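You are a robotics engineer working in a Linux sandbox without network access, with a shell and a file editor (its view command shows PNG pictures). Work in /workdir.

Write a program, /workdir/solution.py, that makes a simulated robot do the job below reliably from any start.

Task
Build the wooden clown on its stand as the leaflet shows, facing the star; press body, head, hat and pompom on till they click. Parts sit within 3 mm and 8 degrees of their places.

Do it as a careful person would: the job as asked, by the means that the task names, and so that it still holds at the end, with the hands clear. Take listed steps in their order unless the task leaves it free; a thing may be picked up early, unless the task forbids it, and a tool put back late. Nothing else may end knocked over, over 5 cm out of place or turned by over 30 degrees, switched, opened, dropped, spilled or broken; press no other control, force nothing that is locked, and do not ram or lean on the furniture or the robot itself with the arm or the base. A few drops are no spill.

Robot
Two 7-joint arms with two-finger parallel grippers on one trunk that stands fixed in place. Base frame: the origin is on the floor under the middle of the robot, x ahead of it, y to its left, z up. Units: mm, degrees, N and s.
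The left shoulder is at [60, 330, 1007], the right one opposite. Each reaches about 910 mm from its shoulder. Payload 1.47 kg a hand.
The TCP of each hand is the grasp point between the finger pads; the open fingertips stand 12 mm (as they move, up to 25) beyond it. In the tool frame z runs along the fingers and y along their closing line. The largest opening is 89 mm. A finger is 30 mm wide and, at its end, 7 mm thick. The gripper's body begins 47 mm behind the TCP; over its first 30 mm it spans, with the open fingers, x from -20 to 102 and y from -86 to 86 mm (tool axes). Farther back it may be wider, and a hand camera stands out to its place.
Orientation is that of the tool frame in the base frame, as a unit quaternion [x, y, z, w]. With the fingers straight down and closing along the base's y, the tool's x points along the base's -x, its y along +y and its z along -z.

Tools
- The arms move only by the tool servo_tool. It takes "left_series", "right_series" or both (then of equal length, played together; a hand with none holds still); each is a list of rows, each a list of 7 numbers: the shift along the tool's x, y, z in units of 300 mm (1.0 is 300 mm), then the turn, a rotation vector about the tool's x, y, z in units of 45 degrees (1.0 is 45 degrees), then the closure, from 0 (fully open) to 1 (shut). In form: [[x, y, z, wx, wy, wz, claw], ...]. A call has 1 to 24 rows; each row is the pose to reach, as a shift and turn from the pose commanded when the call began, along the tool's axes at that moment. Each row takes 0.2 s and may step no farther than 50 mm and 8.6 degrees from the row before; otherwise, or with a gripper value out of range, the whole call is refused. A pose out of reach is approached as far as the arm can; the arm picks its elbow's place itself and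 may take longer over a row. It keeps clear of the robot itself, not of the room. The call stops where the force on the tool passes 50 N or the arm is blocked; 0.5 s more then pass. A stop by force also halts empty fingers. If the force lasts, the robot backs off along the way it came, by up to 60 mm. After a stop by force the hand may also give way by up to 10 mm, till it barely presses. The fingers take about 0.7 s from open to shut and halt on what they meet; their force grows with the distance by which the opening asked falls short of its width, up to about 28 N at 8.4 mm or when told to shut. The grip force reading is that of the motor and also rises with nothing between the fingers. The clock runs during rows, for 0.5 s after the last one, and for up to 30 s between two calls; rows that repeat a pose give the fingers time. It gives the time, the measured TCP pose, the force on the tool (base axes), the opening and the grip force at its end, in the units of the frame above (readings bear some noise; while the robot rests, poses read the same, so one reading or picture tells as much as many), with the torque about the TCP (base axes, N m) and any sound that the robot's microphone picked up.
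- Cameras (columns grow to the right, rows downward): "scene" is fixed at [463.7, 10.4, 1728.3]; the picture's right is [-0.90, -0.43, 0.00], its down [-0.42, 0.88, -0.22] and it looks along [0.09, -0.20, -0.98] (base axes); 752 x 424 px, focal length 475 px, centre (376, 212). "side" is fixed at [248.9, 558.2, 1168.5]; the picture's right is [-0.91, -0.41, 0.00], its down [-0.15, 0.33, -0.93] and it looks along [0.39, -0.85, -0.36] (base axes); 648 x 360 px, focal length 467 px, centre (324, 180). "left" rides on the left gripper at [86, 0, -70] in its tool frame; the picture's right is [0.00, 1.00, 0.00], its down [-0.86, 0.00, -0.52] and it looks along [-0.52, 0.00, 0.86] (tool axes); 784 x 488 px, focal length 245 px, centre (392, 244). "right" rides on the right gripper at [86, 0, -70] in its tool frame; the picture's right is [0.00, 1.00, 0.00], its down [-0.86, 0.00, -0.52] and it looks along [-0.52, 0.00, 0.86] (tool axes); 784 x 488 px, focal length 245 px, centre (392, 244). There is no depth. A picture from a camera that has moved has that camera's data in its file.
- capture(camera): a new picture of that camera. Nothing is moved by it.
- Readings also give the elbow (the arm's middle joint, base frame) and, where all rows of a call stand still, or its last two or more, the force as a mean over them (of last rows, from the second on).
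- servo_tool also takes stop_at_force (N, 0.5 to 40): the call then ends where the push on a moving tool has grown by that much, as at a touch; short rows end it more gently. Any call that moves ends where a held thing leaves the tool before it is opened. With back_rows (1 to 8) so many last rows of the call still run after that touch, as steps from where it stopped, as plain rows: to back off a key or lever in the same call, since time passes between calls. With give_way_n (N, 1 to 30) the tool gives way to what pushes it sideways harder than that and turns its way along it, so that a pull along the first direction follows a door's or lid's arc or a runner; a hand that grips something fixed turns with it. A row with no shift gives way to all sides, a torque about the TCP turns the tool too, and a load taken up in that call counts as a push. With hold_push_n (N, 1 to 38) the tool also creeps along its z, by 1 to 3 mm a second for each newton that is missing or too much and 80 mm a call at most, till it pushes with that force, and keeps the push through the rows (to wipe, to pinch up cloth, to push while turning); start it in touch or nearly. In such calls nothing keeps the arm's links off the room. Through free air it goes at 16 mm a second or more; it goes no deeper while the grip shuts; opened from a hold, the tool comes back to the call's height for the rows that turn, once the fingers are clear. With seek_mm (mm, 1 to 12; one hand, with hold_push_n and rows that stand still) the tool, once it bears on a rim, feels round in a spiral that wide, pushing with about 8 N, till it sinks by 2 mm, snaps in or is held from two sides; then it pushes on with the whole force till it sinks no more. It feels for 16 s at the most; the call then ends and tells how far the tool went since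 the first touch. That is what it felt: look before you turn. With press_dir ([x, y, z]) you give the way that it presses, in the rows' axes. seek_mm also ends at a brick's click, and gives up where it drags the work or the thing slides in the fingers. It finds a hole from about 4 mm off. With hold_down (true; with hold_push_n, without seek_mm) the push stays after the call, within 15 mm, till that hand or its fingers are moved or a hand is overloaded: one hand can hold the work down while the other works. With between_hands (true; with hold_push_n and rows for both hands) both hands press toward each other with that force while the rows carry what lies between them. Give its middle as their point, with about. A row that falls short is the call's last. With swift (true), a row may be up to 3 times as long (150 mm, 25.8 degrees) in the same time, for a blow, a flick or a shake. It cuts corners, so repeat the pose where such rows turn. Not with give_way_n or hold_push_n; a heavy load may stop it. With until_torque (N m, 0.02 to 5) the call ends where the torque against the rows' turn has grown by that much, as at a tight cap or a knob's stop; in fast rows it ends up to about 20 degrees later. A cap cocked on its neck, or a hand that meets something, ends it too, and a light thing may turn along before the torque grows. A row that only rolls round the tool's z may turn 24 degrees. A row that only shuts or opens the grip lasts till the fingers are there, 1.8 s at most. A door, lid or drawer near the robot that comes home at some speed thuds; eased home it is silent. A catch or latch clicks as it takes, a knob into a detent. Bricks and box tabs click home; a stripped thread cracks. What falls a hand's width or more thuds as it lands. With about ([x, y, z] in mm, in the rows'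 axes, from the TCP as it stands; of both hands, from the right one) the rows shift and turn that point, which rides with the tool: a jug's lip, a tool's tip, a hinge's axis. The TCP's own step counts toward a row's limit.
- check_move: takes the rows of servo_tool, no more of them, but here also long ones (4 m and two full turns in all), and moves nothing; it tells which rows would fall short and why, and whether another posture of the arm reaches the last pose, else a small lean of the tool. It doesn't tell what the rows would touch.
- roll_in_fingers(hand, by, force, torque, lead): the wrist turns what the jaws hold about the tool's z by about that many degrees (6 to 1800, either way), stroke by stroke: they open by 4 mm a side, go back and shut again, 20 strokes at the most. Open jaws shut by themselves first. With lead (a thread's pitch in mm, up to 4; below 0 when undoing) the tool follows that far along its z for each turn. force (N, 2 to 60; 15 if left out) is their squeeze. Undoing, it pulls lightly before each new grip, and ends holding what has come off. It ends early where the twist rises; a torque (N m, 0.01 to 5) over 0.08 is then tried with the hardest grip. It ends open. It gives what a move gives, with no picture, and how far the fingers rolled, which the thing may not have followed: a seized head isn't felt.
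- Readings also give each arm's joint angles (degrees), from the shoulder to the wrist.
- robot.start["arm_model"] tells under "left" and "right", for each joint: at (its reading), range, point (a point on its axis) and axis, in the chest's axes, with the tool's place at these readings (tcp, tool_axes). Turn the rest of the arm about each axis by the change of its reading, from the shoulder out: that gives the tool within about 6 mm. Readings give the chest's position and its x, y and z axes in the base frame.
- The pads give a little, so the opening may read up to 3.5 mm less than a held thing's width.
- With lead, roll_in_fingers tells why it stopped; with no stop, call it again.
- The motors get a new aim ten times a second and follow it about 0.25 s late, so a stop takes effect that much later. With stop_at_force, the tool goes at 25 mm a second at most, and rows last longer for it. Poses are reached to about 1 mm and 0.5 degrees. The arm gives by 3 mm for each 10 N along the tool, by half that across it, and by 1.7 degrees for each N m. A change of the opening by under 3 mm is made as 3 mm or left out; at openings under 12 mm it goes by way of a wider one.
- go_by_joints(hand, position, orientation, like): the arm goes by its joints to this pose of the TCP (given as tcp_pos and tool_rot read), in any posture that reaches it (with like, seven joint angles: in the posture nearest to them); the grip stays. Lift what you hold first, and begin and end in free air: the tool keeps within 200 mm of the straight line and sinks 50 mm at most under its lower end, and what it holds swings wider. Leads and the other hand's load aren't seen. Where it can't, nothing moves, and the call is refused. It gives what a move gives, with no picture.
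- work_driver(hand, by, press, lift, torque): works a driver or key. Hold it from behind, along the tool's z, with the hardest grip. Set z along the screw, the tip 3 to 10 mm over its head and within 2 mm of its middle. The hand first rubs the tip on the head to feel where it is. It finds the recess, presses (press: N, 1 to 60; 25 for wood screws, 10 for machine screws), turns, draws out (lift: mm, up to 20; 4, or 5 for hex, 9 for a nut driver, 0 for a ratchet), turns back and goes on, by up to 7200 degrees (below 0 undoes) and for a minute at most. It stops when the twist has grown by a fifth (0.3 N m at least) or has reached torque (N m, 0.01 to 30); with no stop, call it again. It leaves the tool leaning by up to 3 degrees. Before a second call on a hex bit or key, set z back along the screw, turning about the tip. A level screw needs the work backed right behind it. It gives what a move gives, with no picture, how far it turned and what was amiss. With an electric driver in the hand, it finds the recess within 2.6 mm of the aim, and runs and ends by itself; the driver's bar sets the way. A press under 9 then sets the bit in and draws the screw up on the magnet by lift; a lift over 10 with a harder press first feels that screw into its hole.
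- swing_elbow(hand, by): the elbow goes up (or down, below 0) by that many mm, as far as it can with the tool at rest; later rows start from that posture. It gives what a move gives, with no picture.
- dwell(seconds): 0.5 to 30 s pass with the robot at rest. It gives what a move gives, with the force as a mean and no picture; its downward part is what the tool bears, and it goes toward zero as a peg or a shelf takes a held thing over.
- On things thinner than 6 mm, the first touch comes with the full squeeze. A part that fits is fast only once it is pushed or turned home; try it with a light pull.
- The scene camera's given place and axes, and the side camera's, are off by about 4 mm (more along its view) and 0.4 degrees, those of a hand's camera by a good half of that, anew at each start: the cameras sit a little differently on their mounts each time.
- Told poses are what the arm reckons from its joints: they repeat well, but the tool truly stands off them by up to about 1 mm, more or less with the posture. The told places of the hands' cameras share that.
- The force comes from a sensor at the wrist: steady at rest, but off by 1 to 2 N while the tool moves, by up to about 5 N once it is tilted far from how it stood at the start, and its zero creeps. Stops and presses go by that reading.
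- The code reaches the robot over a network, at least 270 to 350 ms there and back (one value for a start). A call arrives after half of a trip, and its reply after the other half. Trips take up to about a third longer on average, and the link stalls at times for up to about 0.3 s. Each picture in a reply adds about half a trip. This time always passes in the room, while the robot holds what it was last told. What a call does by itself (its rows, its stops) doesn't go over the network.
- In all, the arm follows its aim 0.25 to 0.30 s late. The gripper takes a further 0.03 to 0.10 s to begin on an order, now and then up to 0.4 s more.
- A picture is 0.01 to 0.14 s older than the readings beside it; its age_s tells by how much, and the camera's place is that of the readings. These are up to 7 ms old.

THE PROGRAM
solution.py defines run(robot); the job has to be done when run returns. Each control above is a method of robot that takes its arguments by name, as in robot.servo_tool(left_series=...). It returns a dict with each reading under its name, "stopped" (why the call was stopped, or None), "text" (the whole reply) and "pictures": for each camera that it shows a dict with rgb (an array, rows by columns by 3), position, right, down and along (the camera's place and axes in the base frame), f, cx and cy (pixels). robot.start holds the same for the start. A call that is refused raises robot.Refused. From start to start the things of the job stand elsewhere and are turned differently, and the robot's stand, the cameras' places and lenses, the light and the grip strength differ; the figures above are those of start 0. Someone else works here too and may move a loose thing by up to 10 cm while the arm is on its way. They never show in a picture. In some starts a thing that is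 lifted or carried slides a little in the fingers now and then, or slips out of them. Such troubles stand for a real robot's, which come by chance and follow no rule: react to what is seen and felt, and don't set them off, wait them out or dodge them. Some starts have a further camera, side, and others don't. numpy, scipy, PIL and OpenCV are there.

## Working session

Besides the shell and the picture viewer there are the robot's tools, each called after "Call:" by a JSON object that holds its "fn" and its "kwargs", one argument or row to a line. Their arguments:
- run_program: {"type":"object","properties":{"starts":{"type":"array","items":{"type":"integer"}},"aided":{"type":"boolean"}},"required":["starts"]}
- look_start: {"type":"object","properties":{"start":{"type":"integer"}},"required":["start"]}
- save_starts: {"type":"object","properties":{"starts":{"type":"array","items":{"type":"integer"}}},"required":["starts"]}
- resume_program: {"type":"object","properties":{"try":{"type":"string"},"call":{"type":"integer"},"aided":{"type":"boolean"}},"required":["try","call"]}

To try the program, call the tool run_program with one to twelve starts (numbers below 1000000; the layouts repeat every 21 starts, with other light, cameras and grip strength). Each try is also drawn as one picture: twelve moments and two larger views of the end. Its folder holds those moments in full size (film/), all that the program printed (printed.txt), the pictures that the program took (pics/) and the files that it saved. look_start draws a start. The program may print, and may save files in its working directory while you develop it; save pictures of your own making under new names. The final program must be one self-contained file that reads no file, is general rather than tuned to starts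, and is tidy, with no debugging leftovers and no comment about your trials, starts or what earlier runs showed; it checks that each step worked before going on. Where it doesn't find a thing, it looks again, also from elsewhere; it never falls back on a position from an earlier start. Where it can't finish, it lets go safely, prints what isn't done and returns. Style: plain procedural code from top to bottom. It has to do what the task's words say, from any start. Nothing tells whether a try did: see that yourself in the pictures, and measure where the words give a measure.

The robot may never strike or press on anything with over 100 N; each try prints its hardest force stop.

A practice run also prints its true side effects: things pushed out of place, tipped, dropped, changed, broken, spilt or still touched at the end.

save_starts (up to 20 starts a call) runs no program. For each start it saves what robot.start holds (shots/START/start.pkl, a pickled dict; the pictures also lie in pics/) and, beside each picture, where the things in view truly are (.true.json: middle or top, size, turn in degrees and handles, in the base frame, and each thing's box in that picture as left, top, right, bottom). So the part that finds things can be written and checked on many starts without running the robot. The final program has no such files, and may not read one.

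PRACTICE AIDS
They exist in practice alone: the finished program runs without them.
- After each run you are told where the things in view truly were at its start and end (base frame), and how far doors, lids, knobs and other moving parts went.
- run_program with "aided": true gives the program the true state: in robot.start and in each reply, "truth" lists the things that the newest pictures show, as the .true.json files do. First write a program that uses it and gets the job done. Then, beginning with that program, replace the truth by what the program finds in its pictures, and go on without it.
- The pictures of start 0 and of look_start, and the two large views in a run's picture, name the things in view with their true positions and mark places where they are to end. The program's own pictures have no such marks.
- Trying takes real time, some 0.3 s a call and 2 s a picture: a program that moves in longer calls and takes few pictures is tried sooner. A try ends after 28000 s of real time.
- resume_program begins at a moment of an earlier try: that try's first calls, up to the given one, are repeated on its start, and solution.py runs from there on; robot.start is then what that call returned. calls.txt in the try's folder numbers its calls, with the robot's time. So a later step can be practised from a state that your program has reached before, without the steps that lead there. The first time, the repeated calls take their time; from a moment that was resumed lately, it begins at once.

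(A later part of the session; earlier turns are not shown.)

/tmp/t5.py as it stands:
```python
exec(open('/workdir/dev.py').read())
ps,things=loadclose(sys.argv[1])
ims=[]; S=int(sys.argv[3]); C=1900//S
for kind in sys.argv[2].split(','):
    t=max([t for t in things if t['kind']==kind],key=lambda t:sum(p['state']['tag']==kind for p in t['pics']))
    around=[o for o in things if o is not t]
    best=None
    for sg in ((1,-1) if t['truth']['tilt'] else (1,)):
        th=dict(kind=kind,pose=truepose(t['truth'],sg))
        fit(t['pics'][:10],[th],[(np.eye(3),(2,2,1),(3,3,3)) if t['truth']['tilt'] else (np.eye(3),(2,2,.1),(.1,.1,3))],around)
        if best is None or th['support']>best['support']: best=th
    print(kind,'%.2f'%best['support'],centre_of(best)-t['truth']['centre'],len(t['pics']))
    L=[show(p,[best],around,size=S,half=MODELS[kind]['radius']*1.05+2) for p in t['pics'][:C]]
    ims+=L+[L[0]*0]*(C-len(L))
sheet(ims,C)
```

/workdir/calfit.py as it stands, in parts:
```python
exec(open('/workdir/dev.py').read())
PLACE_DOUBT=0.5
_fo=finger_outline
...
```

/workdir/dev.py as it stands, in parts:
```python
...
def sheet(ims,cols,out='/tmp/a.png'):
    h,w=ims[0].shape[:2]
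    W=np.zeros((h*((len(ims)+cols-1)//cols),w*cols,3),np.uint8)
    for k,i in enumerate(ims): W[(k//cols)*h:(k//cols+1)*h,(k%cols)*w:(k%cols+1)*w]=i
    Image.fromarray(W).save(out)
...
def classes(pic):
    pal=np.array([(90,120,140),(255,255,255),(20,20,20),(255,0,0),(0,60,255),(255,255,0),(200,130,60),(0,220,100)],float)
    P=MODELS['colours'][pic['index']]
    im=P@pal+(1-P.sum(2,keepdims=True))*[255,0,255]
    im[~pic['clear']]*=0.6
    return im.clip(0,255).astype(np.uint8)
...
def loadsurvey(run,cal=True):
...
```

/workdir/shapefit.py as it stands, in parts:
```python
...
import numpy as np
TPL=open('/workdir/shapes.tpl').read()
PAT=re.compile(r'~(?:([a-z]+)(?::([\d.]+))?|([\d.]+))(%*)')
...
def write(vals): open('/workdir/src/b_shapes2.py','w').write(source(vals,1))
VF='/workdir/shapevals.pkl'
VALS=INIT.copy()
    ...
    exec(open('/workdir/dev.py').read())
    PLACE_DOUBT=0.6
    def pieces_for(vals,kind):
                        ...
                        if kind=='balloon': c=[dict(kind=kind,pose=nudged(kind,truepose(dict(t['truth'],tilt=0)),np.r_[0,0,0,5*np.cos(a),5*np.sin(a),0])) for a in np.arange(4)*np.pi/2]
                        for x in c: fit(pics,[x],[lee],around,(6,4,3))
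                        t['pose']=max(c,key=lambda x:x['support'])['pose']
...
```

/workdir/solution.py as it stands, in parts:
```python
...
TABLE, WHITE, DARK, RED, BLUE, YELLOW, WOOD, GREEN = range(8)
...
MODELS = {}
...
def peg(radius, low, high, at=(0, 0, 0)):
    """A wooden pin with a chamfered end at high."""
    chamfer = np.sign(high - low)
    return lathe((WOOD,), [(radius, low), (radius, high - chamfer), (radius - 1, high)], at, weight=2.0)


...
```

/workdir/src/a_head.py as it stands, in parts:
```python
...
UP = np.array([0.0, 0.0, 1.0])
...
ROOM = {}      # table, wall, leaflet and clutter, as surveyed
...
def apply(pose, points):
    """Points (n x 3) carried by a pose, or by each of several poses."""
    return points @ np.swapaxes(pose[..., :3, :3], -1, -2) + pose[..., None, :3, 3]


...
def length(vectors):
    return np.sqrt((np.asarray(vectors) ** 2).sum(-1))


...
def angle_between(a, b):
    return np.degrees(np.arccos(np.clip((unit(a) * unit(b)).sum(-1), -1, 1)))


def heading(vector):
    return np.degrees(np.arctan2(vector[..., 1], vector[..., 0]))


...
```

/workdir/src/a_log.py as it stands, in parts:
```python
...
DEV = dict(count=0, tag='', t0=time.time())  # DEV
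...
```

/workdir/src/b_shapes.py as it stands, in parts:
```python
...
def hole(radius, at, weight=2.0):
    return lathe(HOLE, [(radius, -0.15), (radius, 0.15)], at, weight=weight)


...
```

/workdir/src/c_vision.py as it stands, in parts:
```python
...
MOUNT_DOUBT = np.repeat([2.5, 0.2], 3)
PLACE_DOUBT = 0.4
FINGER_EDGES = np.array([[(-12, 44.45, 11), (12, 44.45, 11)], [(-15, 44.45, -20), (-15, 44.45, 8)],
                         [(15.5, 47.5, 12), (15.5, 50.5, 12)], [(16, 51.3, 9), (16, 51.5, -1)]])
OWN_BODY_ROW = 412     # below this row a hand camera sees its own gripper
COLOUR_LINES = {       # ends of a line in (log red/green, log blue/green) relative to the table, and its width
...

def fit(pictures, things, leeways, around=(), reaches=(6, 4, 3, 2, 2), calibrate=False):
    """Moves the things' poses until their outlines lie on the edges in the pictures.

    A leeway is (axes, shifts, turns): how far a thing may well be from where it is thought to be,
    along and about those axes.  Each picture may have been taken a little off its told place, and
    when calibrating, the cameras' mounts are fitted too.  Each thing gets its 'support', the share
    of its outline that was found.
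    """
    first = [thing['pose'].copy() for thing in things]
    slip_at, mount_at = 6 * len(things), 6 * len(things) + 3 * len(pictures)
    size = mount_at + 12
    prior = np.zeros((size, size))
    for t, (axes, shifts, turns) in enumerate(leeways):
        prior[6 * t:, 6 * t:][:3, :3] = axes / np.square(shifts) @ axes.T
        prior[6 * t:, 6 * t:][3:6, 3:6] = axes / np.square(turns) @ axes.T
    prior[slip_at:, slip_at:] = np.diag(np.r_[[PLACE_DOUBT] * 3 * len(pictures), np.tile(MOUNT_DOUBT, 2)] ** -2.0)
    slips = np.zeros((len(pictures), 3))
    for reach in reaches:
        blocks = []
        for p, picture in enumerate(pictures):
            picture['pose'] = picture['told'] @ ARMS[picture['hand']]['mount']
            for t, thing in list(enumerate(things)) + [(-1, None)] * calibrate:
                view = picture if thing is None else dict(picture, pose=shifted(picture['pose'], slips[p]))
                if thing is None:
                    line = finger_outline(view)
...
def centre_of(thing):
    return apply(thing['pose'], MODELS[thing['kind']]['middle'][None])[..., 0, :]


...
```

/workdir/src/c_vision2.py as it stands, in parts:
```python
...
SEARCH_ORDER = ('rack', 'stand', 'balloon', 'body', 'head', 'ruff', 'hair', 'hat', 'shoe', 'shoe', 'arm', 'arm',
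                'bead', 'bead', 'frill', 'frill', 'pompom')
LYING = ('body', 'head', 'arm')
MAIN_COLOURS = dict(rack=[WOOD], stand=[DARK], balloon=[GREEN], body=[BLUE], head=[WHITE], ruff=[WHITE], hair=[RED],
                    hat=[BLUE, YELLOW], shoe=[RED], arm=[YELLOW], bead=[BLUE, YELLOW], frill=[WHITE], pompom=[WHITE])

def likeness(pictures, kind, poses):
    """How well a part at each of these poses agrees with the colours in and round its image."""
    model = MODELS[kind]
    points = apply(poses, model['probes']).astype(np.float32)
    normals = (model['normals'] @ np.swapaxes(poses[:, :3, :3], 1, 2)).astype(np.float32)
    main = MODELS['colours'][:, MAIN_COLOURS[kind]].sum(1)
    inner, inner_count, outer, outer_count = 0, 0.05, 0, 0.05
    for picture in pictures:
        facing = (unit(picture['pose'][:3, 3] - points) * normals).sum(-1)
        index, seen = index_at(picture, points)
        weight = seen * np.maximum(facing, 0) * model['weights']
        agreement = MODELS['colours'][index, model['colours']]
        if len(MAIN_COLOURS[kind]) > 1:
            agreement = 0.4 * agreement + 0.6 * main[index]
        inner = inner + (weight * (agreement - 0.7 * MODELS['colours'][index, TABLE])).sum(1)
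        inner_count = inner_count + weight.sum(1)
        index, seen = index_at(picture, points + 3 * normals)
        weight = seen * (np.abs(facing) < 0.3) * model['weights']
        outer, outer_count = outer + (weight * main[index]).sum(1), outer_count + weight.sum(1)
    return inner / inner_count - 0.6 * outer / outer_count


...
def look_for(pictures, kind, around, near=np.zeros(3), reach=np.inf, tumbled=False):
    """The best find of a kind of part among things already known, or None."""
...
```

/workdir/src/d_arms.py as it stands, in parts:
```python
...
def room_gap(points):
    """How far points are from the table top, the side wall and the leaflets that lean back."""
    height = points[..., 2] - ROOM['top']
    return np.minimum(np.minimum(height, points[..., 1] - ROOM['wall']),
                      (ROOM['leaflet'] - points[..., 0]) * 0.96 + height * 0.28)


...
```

```bash
cd /workdir; python3 - <<'EOF'
s=open('src/c_vision.py').read()
a=s.index('FINGER_EDGES'); b=s.index('OWN_BODY_ROW =')
s=s[:a]+'''FINGER_EDGES = np.array([[(-12, 44.45, 11), (12, 44.45, 11)], [(-14.2, 44.5, -20), (-14.2, 44.5, 8)],
                         [(14.7, 47.5, 11.3), (14.7, 50.5, 11.3)], [(16, 51.1, 9), (16, 51.45, -1)]])
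'''+s[b:]
s=s.replace("PLACE_DOUBT = 0.4\n","PLACE_DOUBT = 0.3      # how far a hand may be off its told place, from one posture to the next\nARM_DOUBT = 0.8        # and how far the whole arm may be\n")
s=s.replace("reaches=(6, 4, 3, 2, 2), calibrate=False):\n    \"\"\"Moves","reaches=(6, 4, 3, 2, 2), anchor=None, calibrate=False):\n    \"\"\"Moves")
s=s.replace("""Each picture may have been taken a little off its told place, and
    when calibrating, the cameras' mounts are fitted too.  Each thing gets its 'support', the share
    of its outline that was found.""","""Each picture may have been taken a little off its told place; the
    poses come out as the anchor hand reckons them.  When calibrating, the cameras' mounts are
    fitted too.  Each thing gets its 'support', the share of its outline that was found.""")
s=s.replace("""    prior[slip_at:, slip_at:] = np.diag(np.r_[[PLACE_DOUBT] * 3 * len(pictures), np.tile(MOUNT_DOUBT, 2)] ** -2.0)
""","""    shared = np.array([[a['hand'] == b['hand'] != anchor for a in pictures] for b in pictures]) * ARM_DOUBT ** 2
    shared = shared + np.eye(len(pictures)) * PLACE_DOUBT ** 2
    prior[slip_at:mount_at, slip_at:mount_at] = np.kron(np.linalg.inv(shared), np.eye(3))
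    prior[mount_at:, mount_at:] = np.diag(np.tile(MOUNT_DOUBT, 2) ** -2)
""")
open('src/c_vision.py','w').write(s)
EOF
sed -i 's/^PLACE_DOUBT=0.5//' calfit.py; sed -i 's/PLACE_DOUBT=0.6/PLACE_DOUBT=0.4/' shapefit.py
python3 calfit.py 2>&1 | grep "diff\|slips"; python3 shapefit.py stand,rack,shoe,frill,bead,body,arm,ruff,head,hair,hat,pompom,balloon | tr '\n' ';'; tail -n +4 src/b_shapes2.py; sed -i 's/^ims=\[\]; S/M=pickle.load(open(f"runs\/{sys.argv[1]}\/mounts.pkl","rb"))\nfor h in HANDS: ARMS[h]["mount"]=M[h]\nims=[]; S/; s/L=\[show(p,\[best\]/L=[show(dict(p,pose=shifted(p["pose"],sl)),[best]/; s/for p in t\[.pics.\]\[:C\]\]/for p,sl in zip(t["pics"][:C],best["slips"])]/; s/        if best is None or/        th["slips"]=DEV["slips"]\n        if best is None or/' /tmp/t5.py; python3 /tmp/t5.py 009_start7 body,head,arm,ruff,pompom 270
```

```text
009_start0 right fingers [-1.51  0.38  1.12 -0.06 -0.04 -0.01] things [-1.89  0.37  0.85 -0.19  0.07 -0.03] diff [-0.38 -0.01 -0.27 -0.14  0.12 -0.02]
009_start0 left fingers [-0.09 -2.05  3.37 -0.04 -0.01 -0.07] things [-0.04 -1.89  3.4   0.09 -0.05 -0.04] diff [ 0.05  0.16  0.03  0.13 -0.04  0.03]
right slips mean [ 0.03  1.18 -0.49] std [0.2  0.21 0.33]
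left slips mean [-0.02 -1.02  0.43] std [0.19 0.17 0.19]
009_start7 right fingers [ 1.29 -0.7  -2.95 -0.04  0.04  0.1 ] things [ 0.87 -0.56 -2.99 -0.05  0.2   0.07] diff [-0.42  0.13 -0.03 -0.01  0.17 -0.04]
009_start7 left fingers [-1.29  0.94  0.9  -0.06 -0.   -0.04] things [-1.18  1.46  0.64  0.1   0.02 -0.05] diff [ 0.11  0.52 -0.26  0.16  0.02 -0.  ]
right slips mean [-0.79  0.41  0.46] std [0.17 0.22 0.28]
left slips mean [ 0.58 -0.03 -0.35] std [0.16 0.16 0.17]
stand [0.95, 0.93] weak: [];rack [0.86, 0.81] weak: [(99.1, 0.4)];shoe [0.98, 0.97, 0.95, 0.96] weak: [];frill [0.9, 0.93, 0.94, 0.93] weak: [];bead [0.87, 0.87, 0.82, 0.87] weak: [];body [0.96, 0.92] weak: [];arm [0.8, 0.85, 0.8, 0.85] weak: [(1.3, 0.0)];ruff [0.88, 0.88] weak: [(3.5, 1.0), (8.0, 1.0)];head [0.82, 0.76] weak: [(8.0, 1.0), (40.5, 0.4)];hair [0.9, 0.95] weak: [(3.1, 1.0), (8.1, 1.0)];hat [0.94, 0.92] weak: [];pompom [0.72, 0.8] weak: [(6.0, 0.4)];balloon [0.95, 0.95] weak: [];        stand=[block((DARK,), (-55.7, 55.7, -41.7, 41.7, 0), (-55.7, 55.7, -41.7, 41.7, 13.8), 0.5),
               peg(3, 13.8, 73.1, (-15, 0, 0)), peg(3, 13.8, 73.1, (15, 0, 0)),
               lathe((YELLOW,), [(5.5, 13.8), (5.5, 13.8 + 0.3)], (0, -32.7, 0), rough=1.2),
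               hole(2.7, (41.9, 28.1, 13.8), 0.5)],
        rack=[block((WOOD,), (-99.1, 99.1, -21.6, 21.6, 0), (-99.1, 99.1, -21.6, 21.6, 16.1))],
        shoe=[lathe((RED,), [(9.7, 0), (10.1, 3), (10.3, 9), (9.2, 12.3)]),
              lathe((RED,), [(8.9, 0), (10.8, 3), (11.2, 6), (10.3, 9), (6.5, 11.5), (3, 12.4)],
                    (0, -19, 0), depth=1),
              block((RED,), (-8.5, 8.5, -19, 0, 0), (-8.5, 8.5, -19, 0, 8.9)),
              hole(3.3, (0, 0, 12.3)), hole(3.3, (0, 0, 0))],
        frill=[lathe((WHITE, BLUE), [(4, 0), (13.1, 1.3), (13.1, 8 - 1.3), (4, 8)], rough=1.0),
               hole(3.2, (0, 0, 7.9), 4.0), hole(3.2, (0, 0, 0), 4.0)],
        bead=bands([(8.3, 0), (10.8, 3.2), (12.2, 6.9), (12.7, 10.1), (12.8, 13.8), (12.3, 17),
                    (11.1, 20.6), (9.2, 23.6)], range(8)) + [hole(3.2, (0, 0, z)) for z in (0, 23.6)],
        body=[lathe((BLUE,), [(23.4, 0), (27.7, 3), (29.1, 10), (29.3, 18), (28.5, 29), (25.8, 39), (24.6, 39.9)],
                    depth=0.64, boxy=2.6),
              lathe((BLUE,), [(8.4, 39.9), (8.4, 52.8)]), peg(4, 52.8, 74.9)]
        + [ball((YELLOW,), 3.6, (0, y, z), rough=0.7) for y, z in ((-19.5, 11), (-19, 22), (-17.5, 33))]
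        + [hole(3.4, (x, 0, 0)) for x in (-15, 15)] + [hole(3.1, (x, 0, 39.9)) for x in (-19, 19)],
        arm=[ball((YELLOW,), 7.8, (0, 0, 8)),
             lathe((YELLOW,), [(5.3, 5), (6.4, 12), (7.2, 20), (6, 30.1)], (0, 0, 8), 'x'),
             lathe((WHITE,), [(6.8, 30.1), (6.8, 32.7)], (0, 0, 8), 'x', rough=0.45),
             ball((WHITE,), 5.4, (39, 0, 8), 1.27, axis='x'), ball((WHITE,), 2.1, (37.1, 0, 14.4)),
             peg(3, 1, -9.1)],
        ruff=[lathe((WHITE, BLUE), [(4, 0), (26.4, 1.1), (26.4, 8 - 1.1), (4, 8)], rough=1.0),
              hole(3.5, (0, 0, 8), 4.0), hole(3.5, (0, 0, 0), 4.0)],
        head=[lathe((WHITE,), [(12, 0), (16, 3), (19.8, 7.5), (22.3, 13), (23.3, 18), (23.2, 22), (22.5, 26),
                               (20.6, 31), (17, 36), (11.2, 40.5), (8, 40.5)]),
              ball((RED,), 4.5, (0, -24.4, 17), weight=2.0), peg(2.9, 40.5, 58.9), hole(4.6, (0, 0, 0))],
        hair=[lathe((RED,), [(25, 0), (26.6, 2), (26.7, 5), (23.9, 7.5), (4, 7.9)], rough=1.2),
              hole(3.1, (0, 0, 8.1), 5.0), hole(3.1, (0, 0, 0), 5.0)],
        hat=bands([(14.5, 0), (14.6, 3), (14.5, 7.6), (12.2, 12.4), (10.2, 16.7), (7.8, 21.4), (5.6, 25.9)],
                  (0, 2, 3, 4, 5, 6)) + [peg(2.5, 25.9, 32.3), hole(3.1, (0, 0, 0))],
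        pompom=[lathe((WHITE, DARK), [(6, 0), (8.5, 3), (9.2, 7.5), (8.5, 12), (6.2, 15), (2, 17.2)], rough=0.6),
                hole(2.5, (0, 0, 0))],
        balloon=[lathe((GREEN,), [(0.3, 78), (7.3, 86), (11.5, 93), (13.4, 100), (12.4, 107), (8.7, 112.5), (3, 115)]),
                 peg(2.4, 78, 0)])
body 0.93 [ 0.6   0.09 -0.27] 18
head 0.43 [-0.75 -0.56  0.47] 26
arm 0.83 [ 0.41  0.76 -0.38] 18
ruff 0.79 [-0.13 -0.23 -0.  ] 19
pompom 0.80 [ 0.56 -0.47 -0.  ] 5
```

View /tmp/a.png

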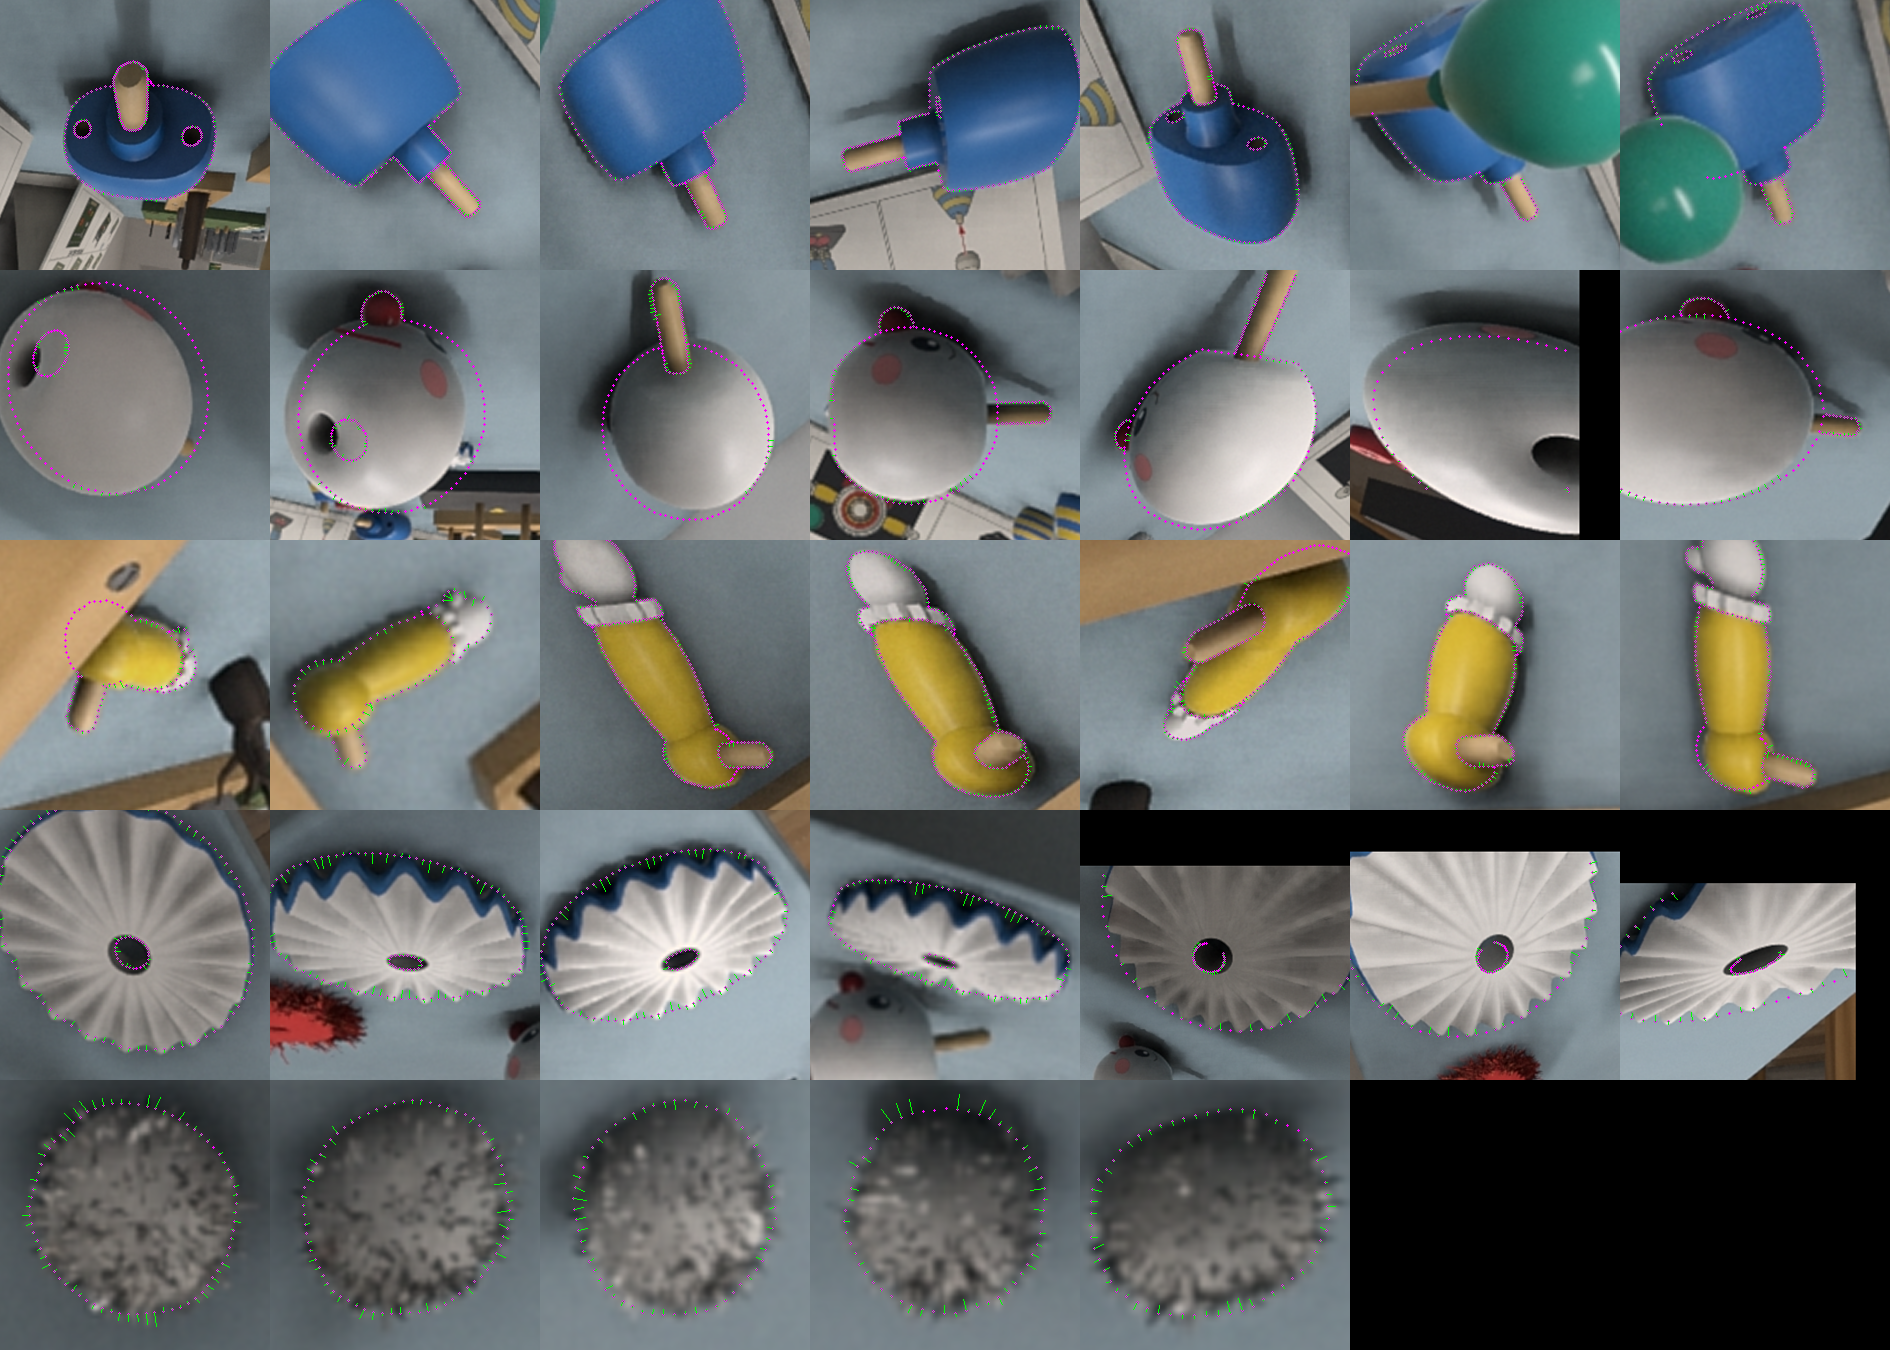

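```bash
cd /workdir; python3 - <<'EOF'
import pickle,re,os,importlib,sys
sys.argv=['x']; import shapefit as sf
old=dict(zip(sf.NAMES,sf.VALS))
# bake current values into the template as new initial values
c=iter(range(9999)); seen=set()
def sub(m):
    i=next(c); n=m.group(1) or 'p%d'%i; v='%g'%round(old[n],2 if m.group(4) else 1)
    return ('~%s:%s'%(n,v) if m.group(2) else '~'+n if m.group(1) else '~'+v)+m.group(4)
t=sf.PAT.sub(sub,sf.TPL)
t=re.sub(r"hole\(~rh:3.5, \(0, 0, ~8\)","hole(~rh:4.3, (0, 0, 8)",t)
t=re.sub(r"hole\(~hh:3.1, \(0, 0, ~8.1\)","hole(~hh:3.2, (0, 0, 8)",t)
t=re.sub(r"hole\(~fh:3.2, \(0, 0, ~7.9\)","hole(~fh:3.2, (0, 0, 8)",t)
t=t.replace("(~11.2, 40.5), (~8, ~ht:40.5)]","(~11.2, ~ht:40.7)]")
t=t.replace("[(~0.3, ~lb:78), ","[(3, 81.5), ").replace("peg(~2.4, ~lb, 0)","peg(~2.4, 81.5, 0)")
open('shapes.tpl','w').write(t); os.remove('shapevals.pkl')
s=open('shapefit.py').read()
s=s.replace("""                        for x in c: fit(""","""                        if kind in ('head','arm'): c=[look_for(pics,kind,around,np.array(t['truth']['centre']),15)]
                        for x in c: fit(""")
open('shapefit.py','w').write(s)
s=open('src/c_vision2.py').read()
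s=s.replace("""    return inner / inner_count - 0.6 * outer / outer_count""","""    middles = apply(poses, model['middle'][None])[:, 0]
    on_table = (middles[:, 0] > ROOM['front'] - 10) & (room_gap(middles + 30 * UP) > 0)
    return np.where(on_table, inner / inner_count - 0.5 * outer / outer_count, -1)""")
s=s.replace("* main[index]).sum(1), outer_count","* (main - 0.5 * MODELS['colours'][:, TABLE])[index]).sum(1), outer_count")
s=s.replace("""        outer, outer_count = outer + (weight * (main - 0.5 * MODELS['colours'][:, TABLE])[index]).sum(1), outer_count + weight.sum(1)""","""        outer = outer + (weight * (main[index] - 0.5 * MODELS['colours'][index, TABLE])).sum(1)
        outer_count = outer_count + weight.sum(1)""")
s=s.replace("points + 3 * normals","points + (3 + 4 * (kind in ('stand', 'rack'))) * normals")
s=s.replace("rack=[WOOD]","rack=[WOOD]").replace("frill=[WHITE], pompom=[WHITE])","frill=[WHITE], pompom=[WHITE, DARK])")
open('src/c_vision2.py','w').write(s)
EOF
python3 shapefit.py; python3 shapefit.py head,ruff,hair,frill,arm,balloon | tr '\n' ';'; grep -A2 "head=\|ruff=\|hair=" src/b_shapes2.py | head -9
cat > /tmp/t2.py <<'EOF'
exec(open('/workdir/dev.py').read())
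DEV['out']=open('/tmp/search_%s.log'%sys.argv[1],'w')
for run in sys.argv[1].split(','):
  ps,tr=loadsurvey(run); t0=time.time()
  found=[]; out=[]
  for kind in SEARCH_ORDER:
    t=look_for(ps,kind,found)
    if t is None: out.append('MISSING '+kind); continue
    found.append(t)
    c=[x for x in tr if x['kind']==kind]
    if c:
        x=min(c,key=lambda x:length(np.array(x['centre'])-centre_of(t))); tr.remove(x)
        e=length(centre_of(t)-x['centre']); dt=angle_between(t['pose'][:3,2],UP)-x['tilt']; dy=(heading(t['pose'][:3,0])-x['yaw']+180)%360-180
        if kind not in ('stand','shoe','body','head','arm'): dy=0
        out.append('%s %.2f'%(kind,t['score'])+(' !!(%.1f t%.0f/%d y%.0f)'%(e,dt,x['tilt'],dy) if e>2.2 or abs(dt)>5 or abs(dy)>5 else ''))
    else: out.append('%s %.2f %s'%(kind,t['score'],centre_of(t).round()))
  print(run,'%.0fs'%(time.time()-t0),'; '.join(out),flush=True)
  pickle.dump(found,open(f'/workdir/runs/{run}/found.pkl','wb'))
EOF
export OMP_NUM_THREADS=1 OPENBLAS_NUM_THREADS=1; python3 /tmp/t2.py 007_start2,007_start13,008_start7,009_start0 & python3 /tmp/t2.py 008_start8,008_start10,008_start11,008_start14; wait
```

```text
[0|8]   candidate head [ 630.43 -267.93  764.36] tilt 94 likeness 0.72 score 1.34 support 0.64;[0|9]   candidate head [ 609.46 -263.77  760.7 ] tilt 116 likeness 0.56 score 1.22 support 0.66;head [0.65, 0.67] weak: [(23.9, 0.4)];ruff [0.9, 0.9] weak: [];hair [0.88, 0.92] weak: [];frill [0.92, 0.93, 0.93, 0.94] weak: [];[0|29]   candidate arm [505.68 -76.47 745.74] tilt 64 likeness 0.80 score 1.54 support 0.78;[0|31]   candidate arm [566.63  98.99 745.78] tilt 64 likeness 0.67 score 1.47 support 0.85;[0|32]   candidate arm [531.4  112.48 745.56] tilt 69 likeness 0.79 score 1.54 support 0.78;[0|33]   candidate arm [639.91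 124.44 745.5 ] tilt 70 likeness 0.79 score 1.47 support 0.70;arm [0.8, 0.86, 0.78, 0.7] weak: [(1.3, 0.0)];balloon [0.95, 0.95] weak: [];        ruff=[lathe((WHITE, BLUE), [(4, 0), (26.5, 1.2), (26.5, 8 - 1.2), (4, 8)], rough=1.0),
              hole(4.3, (0, 0, 8), 4.0), hole(4.3, (0, 0, 0), 4.0)],
        head=[lathe((WHITE,), [(12.1, 0), (16.1, 3), (19.9, 7.5), (22.4, 13), (23.3, 18), (23.3, 22), (22.6, 26),
                               (20.6, 31), (17, 36), (11.8, 40)]),
              ball((RED,), 4.1, (0, -23.9, 16.6), weight=2.0), peg(2.9, 40, 58.8), hole(4.6, (0, 0, 0))],
        hair=[lathe((RED,), [(23.1, 0), (26.3, 2), (26.7, 5), (26.1, 7.5), (4, 7.9)], rough=1.2),
              hole(3.4, (0, 0, 8), 5.0), hole(3.4, (0, 0, 0), 5.0)],
        hat=bands([(14.5, 0), (14.6, 3), (14.5, 7.6), (12.2, 12.4), (10.2, 16.7), (7.8, 21.4), (5.6, 25.9)],
008_start8 21s MISSING rack; stand 1.54; balloon 1.68; body 1.77; head 1.70 !!(3.7 t-0/116 y41); ruff 1.69 !!(3.3 t11/0 y0); hair 2.04; hat 1.26; shoe 1.97; shoe 1.91; arm 1.79; arm 1.74; bead 0.98 !!(2.5 t24/0 y0); bead 1.02 !!(3.1 t22/0 y0); frill 1.59 !!(1.7 t16/0 y0); frill 1.43 !!(3.7 t27/0 y0); pompom 1.64 !!(1.3 t26/0 y0)
007_start2 22s MISSING rack; stand 1.45; balloon 1.75; body 1.69; head 1.45 !!(6.6 t-2/116 y109); ruff 1.60; hair 2.11; hat 1.37; shoe 1.93; shoe 1.83; arm 1.54 !!(1.9 t-24/126 y2); arm 1.66 !!(1.6 t-6/126 y0); bead 0.92 !!(2.9 t55/0 y0); bead 0.83 !!(1.7 t60/0 y0); frill 1.43 !!(2.6 t17/0 y0); frill 1.43 !!(7.2 t24/0 y0); pompom 1.82 !!(0.9 t39/0 y0)
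008_start10 23s MISSING rack; stand 1.50; balloon 1.70; body 1.67; head 1.41 !!(20.3 t-52/116 y164); ruff 1.47; hair 2.08; hat 0.65 !!(189.6 t12/0 y0); shoe 1.99; shoe 1.89; arm 1.71; arm 1.54 !!(2.0 t17/15 y0); bead 0.85 !!(3.7 t27/0 y0); bead 0.72 !!(194.4 t0/0 y0); frill 1.43 !!(5.1 t21/0 y0); frill 1.26; pompom 1.76
007_start13 24s MISSING rack; stand 0.67 !!(243.2 t0/0 y-86); balloon 1.76; body 1.75; head 1.77 !!(1.5 t-1/116 y19); ruff 1.84 !!(3.5 t9/0 y0); hair 2.09; hat 1.26; shoe 1.98; shoe 1.92; arm 1.68; arm 1.53 !!(3.8 t47/7 y-0); bead 0.88 !!(3.4 t53/0 y0); bead 0.94 !!(2.3 t57/0 y0); frill 1.49 !!(6.0 t21/0 y0); frill 1.45 !!(5.1 t30/0 y0); pompom 1.74
008_start11 19s MISSING rack; stand 1.49; balloon 1.71; body 1.72; head 1.66 !!(4.1 t0/116 y-158); ruff 1.68 !!(2.4 t8/0 y0); hair 2.06; hat 1.33; shoe 1.96; shoe 1.94; arm 1.63; arm 1.48 !!(9.2 t-92/162 y1); bead 0.98 !!(2.0 t59/0 y0); bead 0.98 !!(3.8 t20/0 y0); frill 1.40 !!(5.6 t44/0 y0); frill 1.31 !!(5.7 t14/0 y0); pompom 1.79
008_start7 19s MISSING rack; stand 1.49; balloon 1.73; body 1.73; head 1.69 !!(4.8 t0/116 y117); ruff 1.30 !!(9.5 t26/0 y0); hair 2.05; hat 1.33; shoe 1.95; shoe 1.72; arm 1.52 !!(9.1 t4/67 y3); arm 1.46 !!(4.1 t-54/126 y1); bead 0.93 !!(4.1 t22/0 y0); bead 0.95 !!(2.2 t42/0 y0); frill 1.44 !!(1.2 t10/0 y0); frill 1.65 !!(1.3 t15/0 y0); pompom 1.72
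008_start14 23s MISSING rack; stand 0.64 !!(285.1 t9/0 y-153); balloon 1.66; body 1.64; head 1.29 !!(15.4 t-6/116 y86); ruff 1.63; hair 2.12; hat 1.19; shoe 1.88; shoe 1.78; arm 1.51 !!(1.8 t33/0 y-0); arm 1.33 !!(7.9 t-90/162 y-0); bead 0.87 !!(3.2 t7/0 y0); bead 0.78 !!(3.7 t26/0 y0); frill 1.45 !!(0.6 t17/0 y0); frill 1.48 !!(5.0 t17/0 y0); pompom 1.72
009_start0 22s MISSING rack; stand 1.39; balloon 1.74; body 1.02 !!(24.6 t1/90 y-107); head 1.48 !!(18.4 t-31/116 y-121); ruff 1.74 !!(7.4 t11/0 y0); hair 2.10; hat 1.15; shoe 1.94; shoe 1.91; arm 1.71; arm 1.65; bead 0.96 !!(3.1 t48/0 y0); bead 1.15 !!(215.4 t31/0 y0); frill 1.48 !!(1.8 t18/0 y0); frill 1.29 !!(2.1 t17/0 y0); pompom 1.80
```

```bash
cd /workdir; python3 - <<'EOF'
import json,glob,collections
C=collections.defaultdict(list)
for n in range(20):
    T={}
    for f in glob.glob(f'shots/{n}/pics/*.true.json'):
        d=json.load(open(f)); d=d if isinstance(d,list) else d.get('things',d)
        for t in d: T[(t['name'],tuple(t['centre']))]=t
    for t in T.values(): C[t['name']].append((t['tilt'],int(t['centre'][2])))
for k,v in C.items(): print(k,dict(collections.Counter(v)))
EOF
grep "stand\|rack" /tmp/search_007*.log | cut -c1-120 | sed -n 4,6p; cat > /tmp/t7.py <<'EOF'
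exec(open('/workdir/dev.py').read())
ims=[]
for run in ('007_start13','008_start14'):
    ps,tr=loadsurvey(run)
    for p in (ps[5],ps[11]): ims+=[p['raw'][:300,160:630],classes(p)[:300,160:630]]
sheet(ims,4)
EOF
python3 /tmp/t7.py
```

```text
doll stand {(0, 777): 20}
clown shoe {(0, 747): 40}
ankle frill {(0, 744): 40}
striped leg bead {(0, 752): 40}
clown arm {(64, 745): 1, (67, 745): 13, (162, 752): 6, (126, 750): 8, (90, 747): 4, (127, 750): 1, (136, 751): 3, (15, 757): 1, (7, 758): 1, (0, 757): 1, (98, 748): 1}
neck ruff {(0, 744): 20}
yarn hair ring {(0, 744): 20}
wooden balloon {(5, 801): 20}
clown body {(90, 759): 20}
clown head {(116, 756): 20}
clown hat {(0, 756): 20}
pompom {(0, 748): 20}
[0|25]   candidate stand [ 479.22 -127.32  776.55] tilt 0 likeness 0.55 score -0.92 support 0.08
[0|25]   candidate stand [731.63 248.19 776.55] tilt 0 likeness 0.49 score 0.67 support 0.19
[0|25]   candidate stand [551.6  299.15 776.56] tilt 0 likeness 0.19 score 0.29 support 0.10
```

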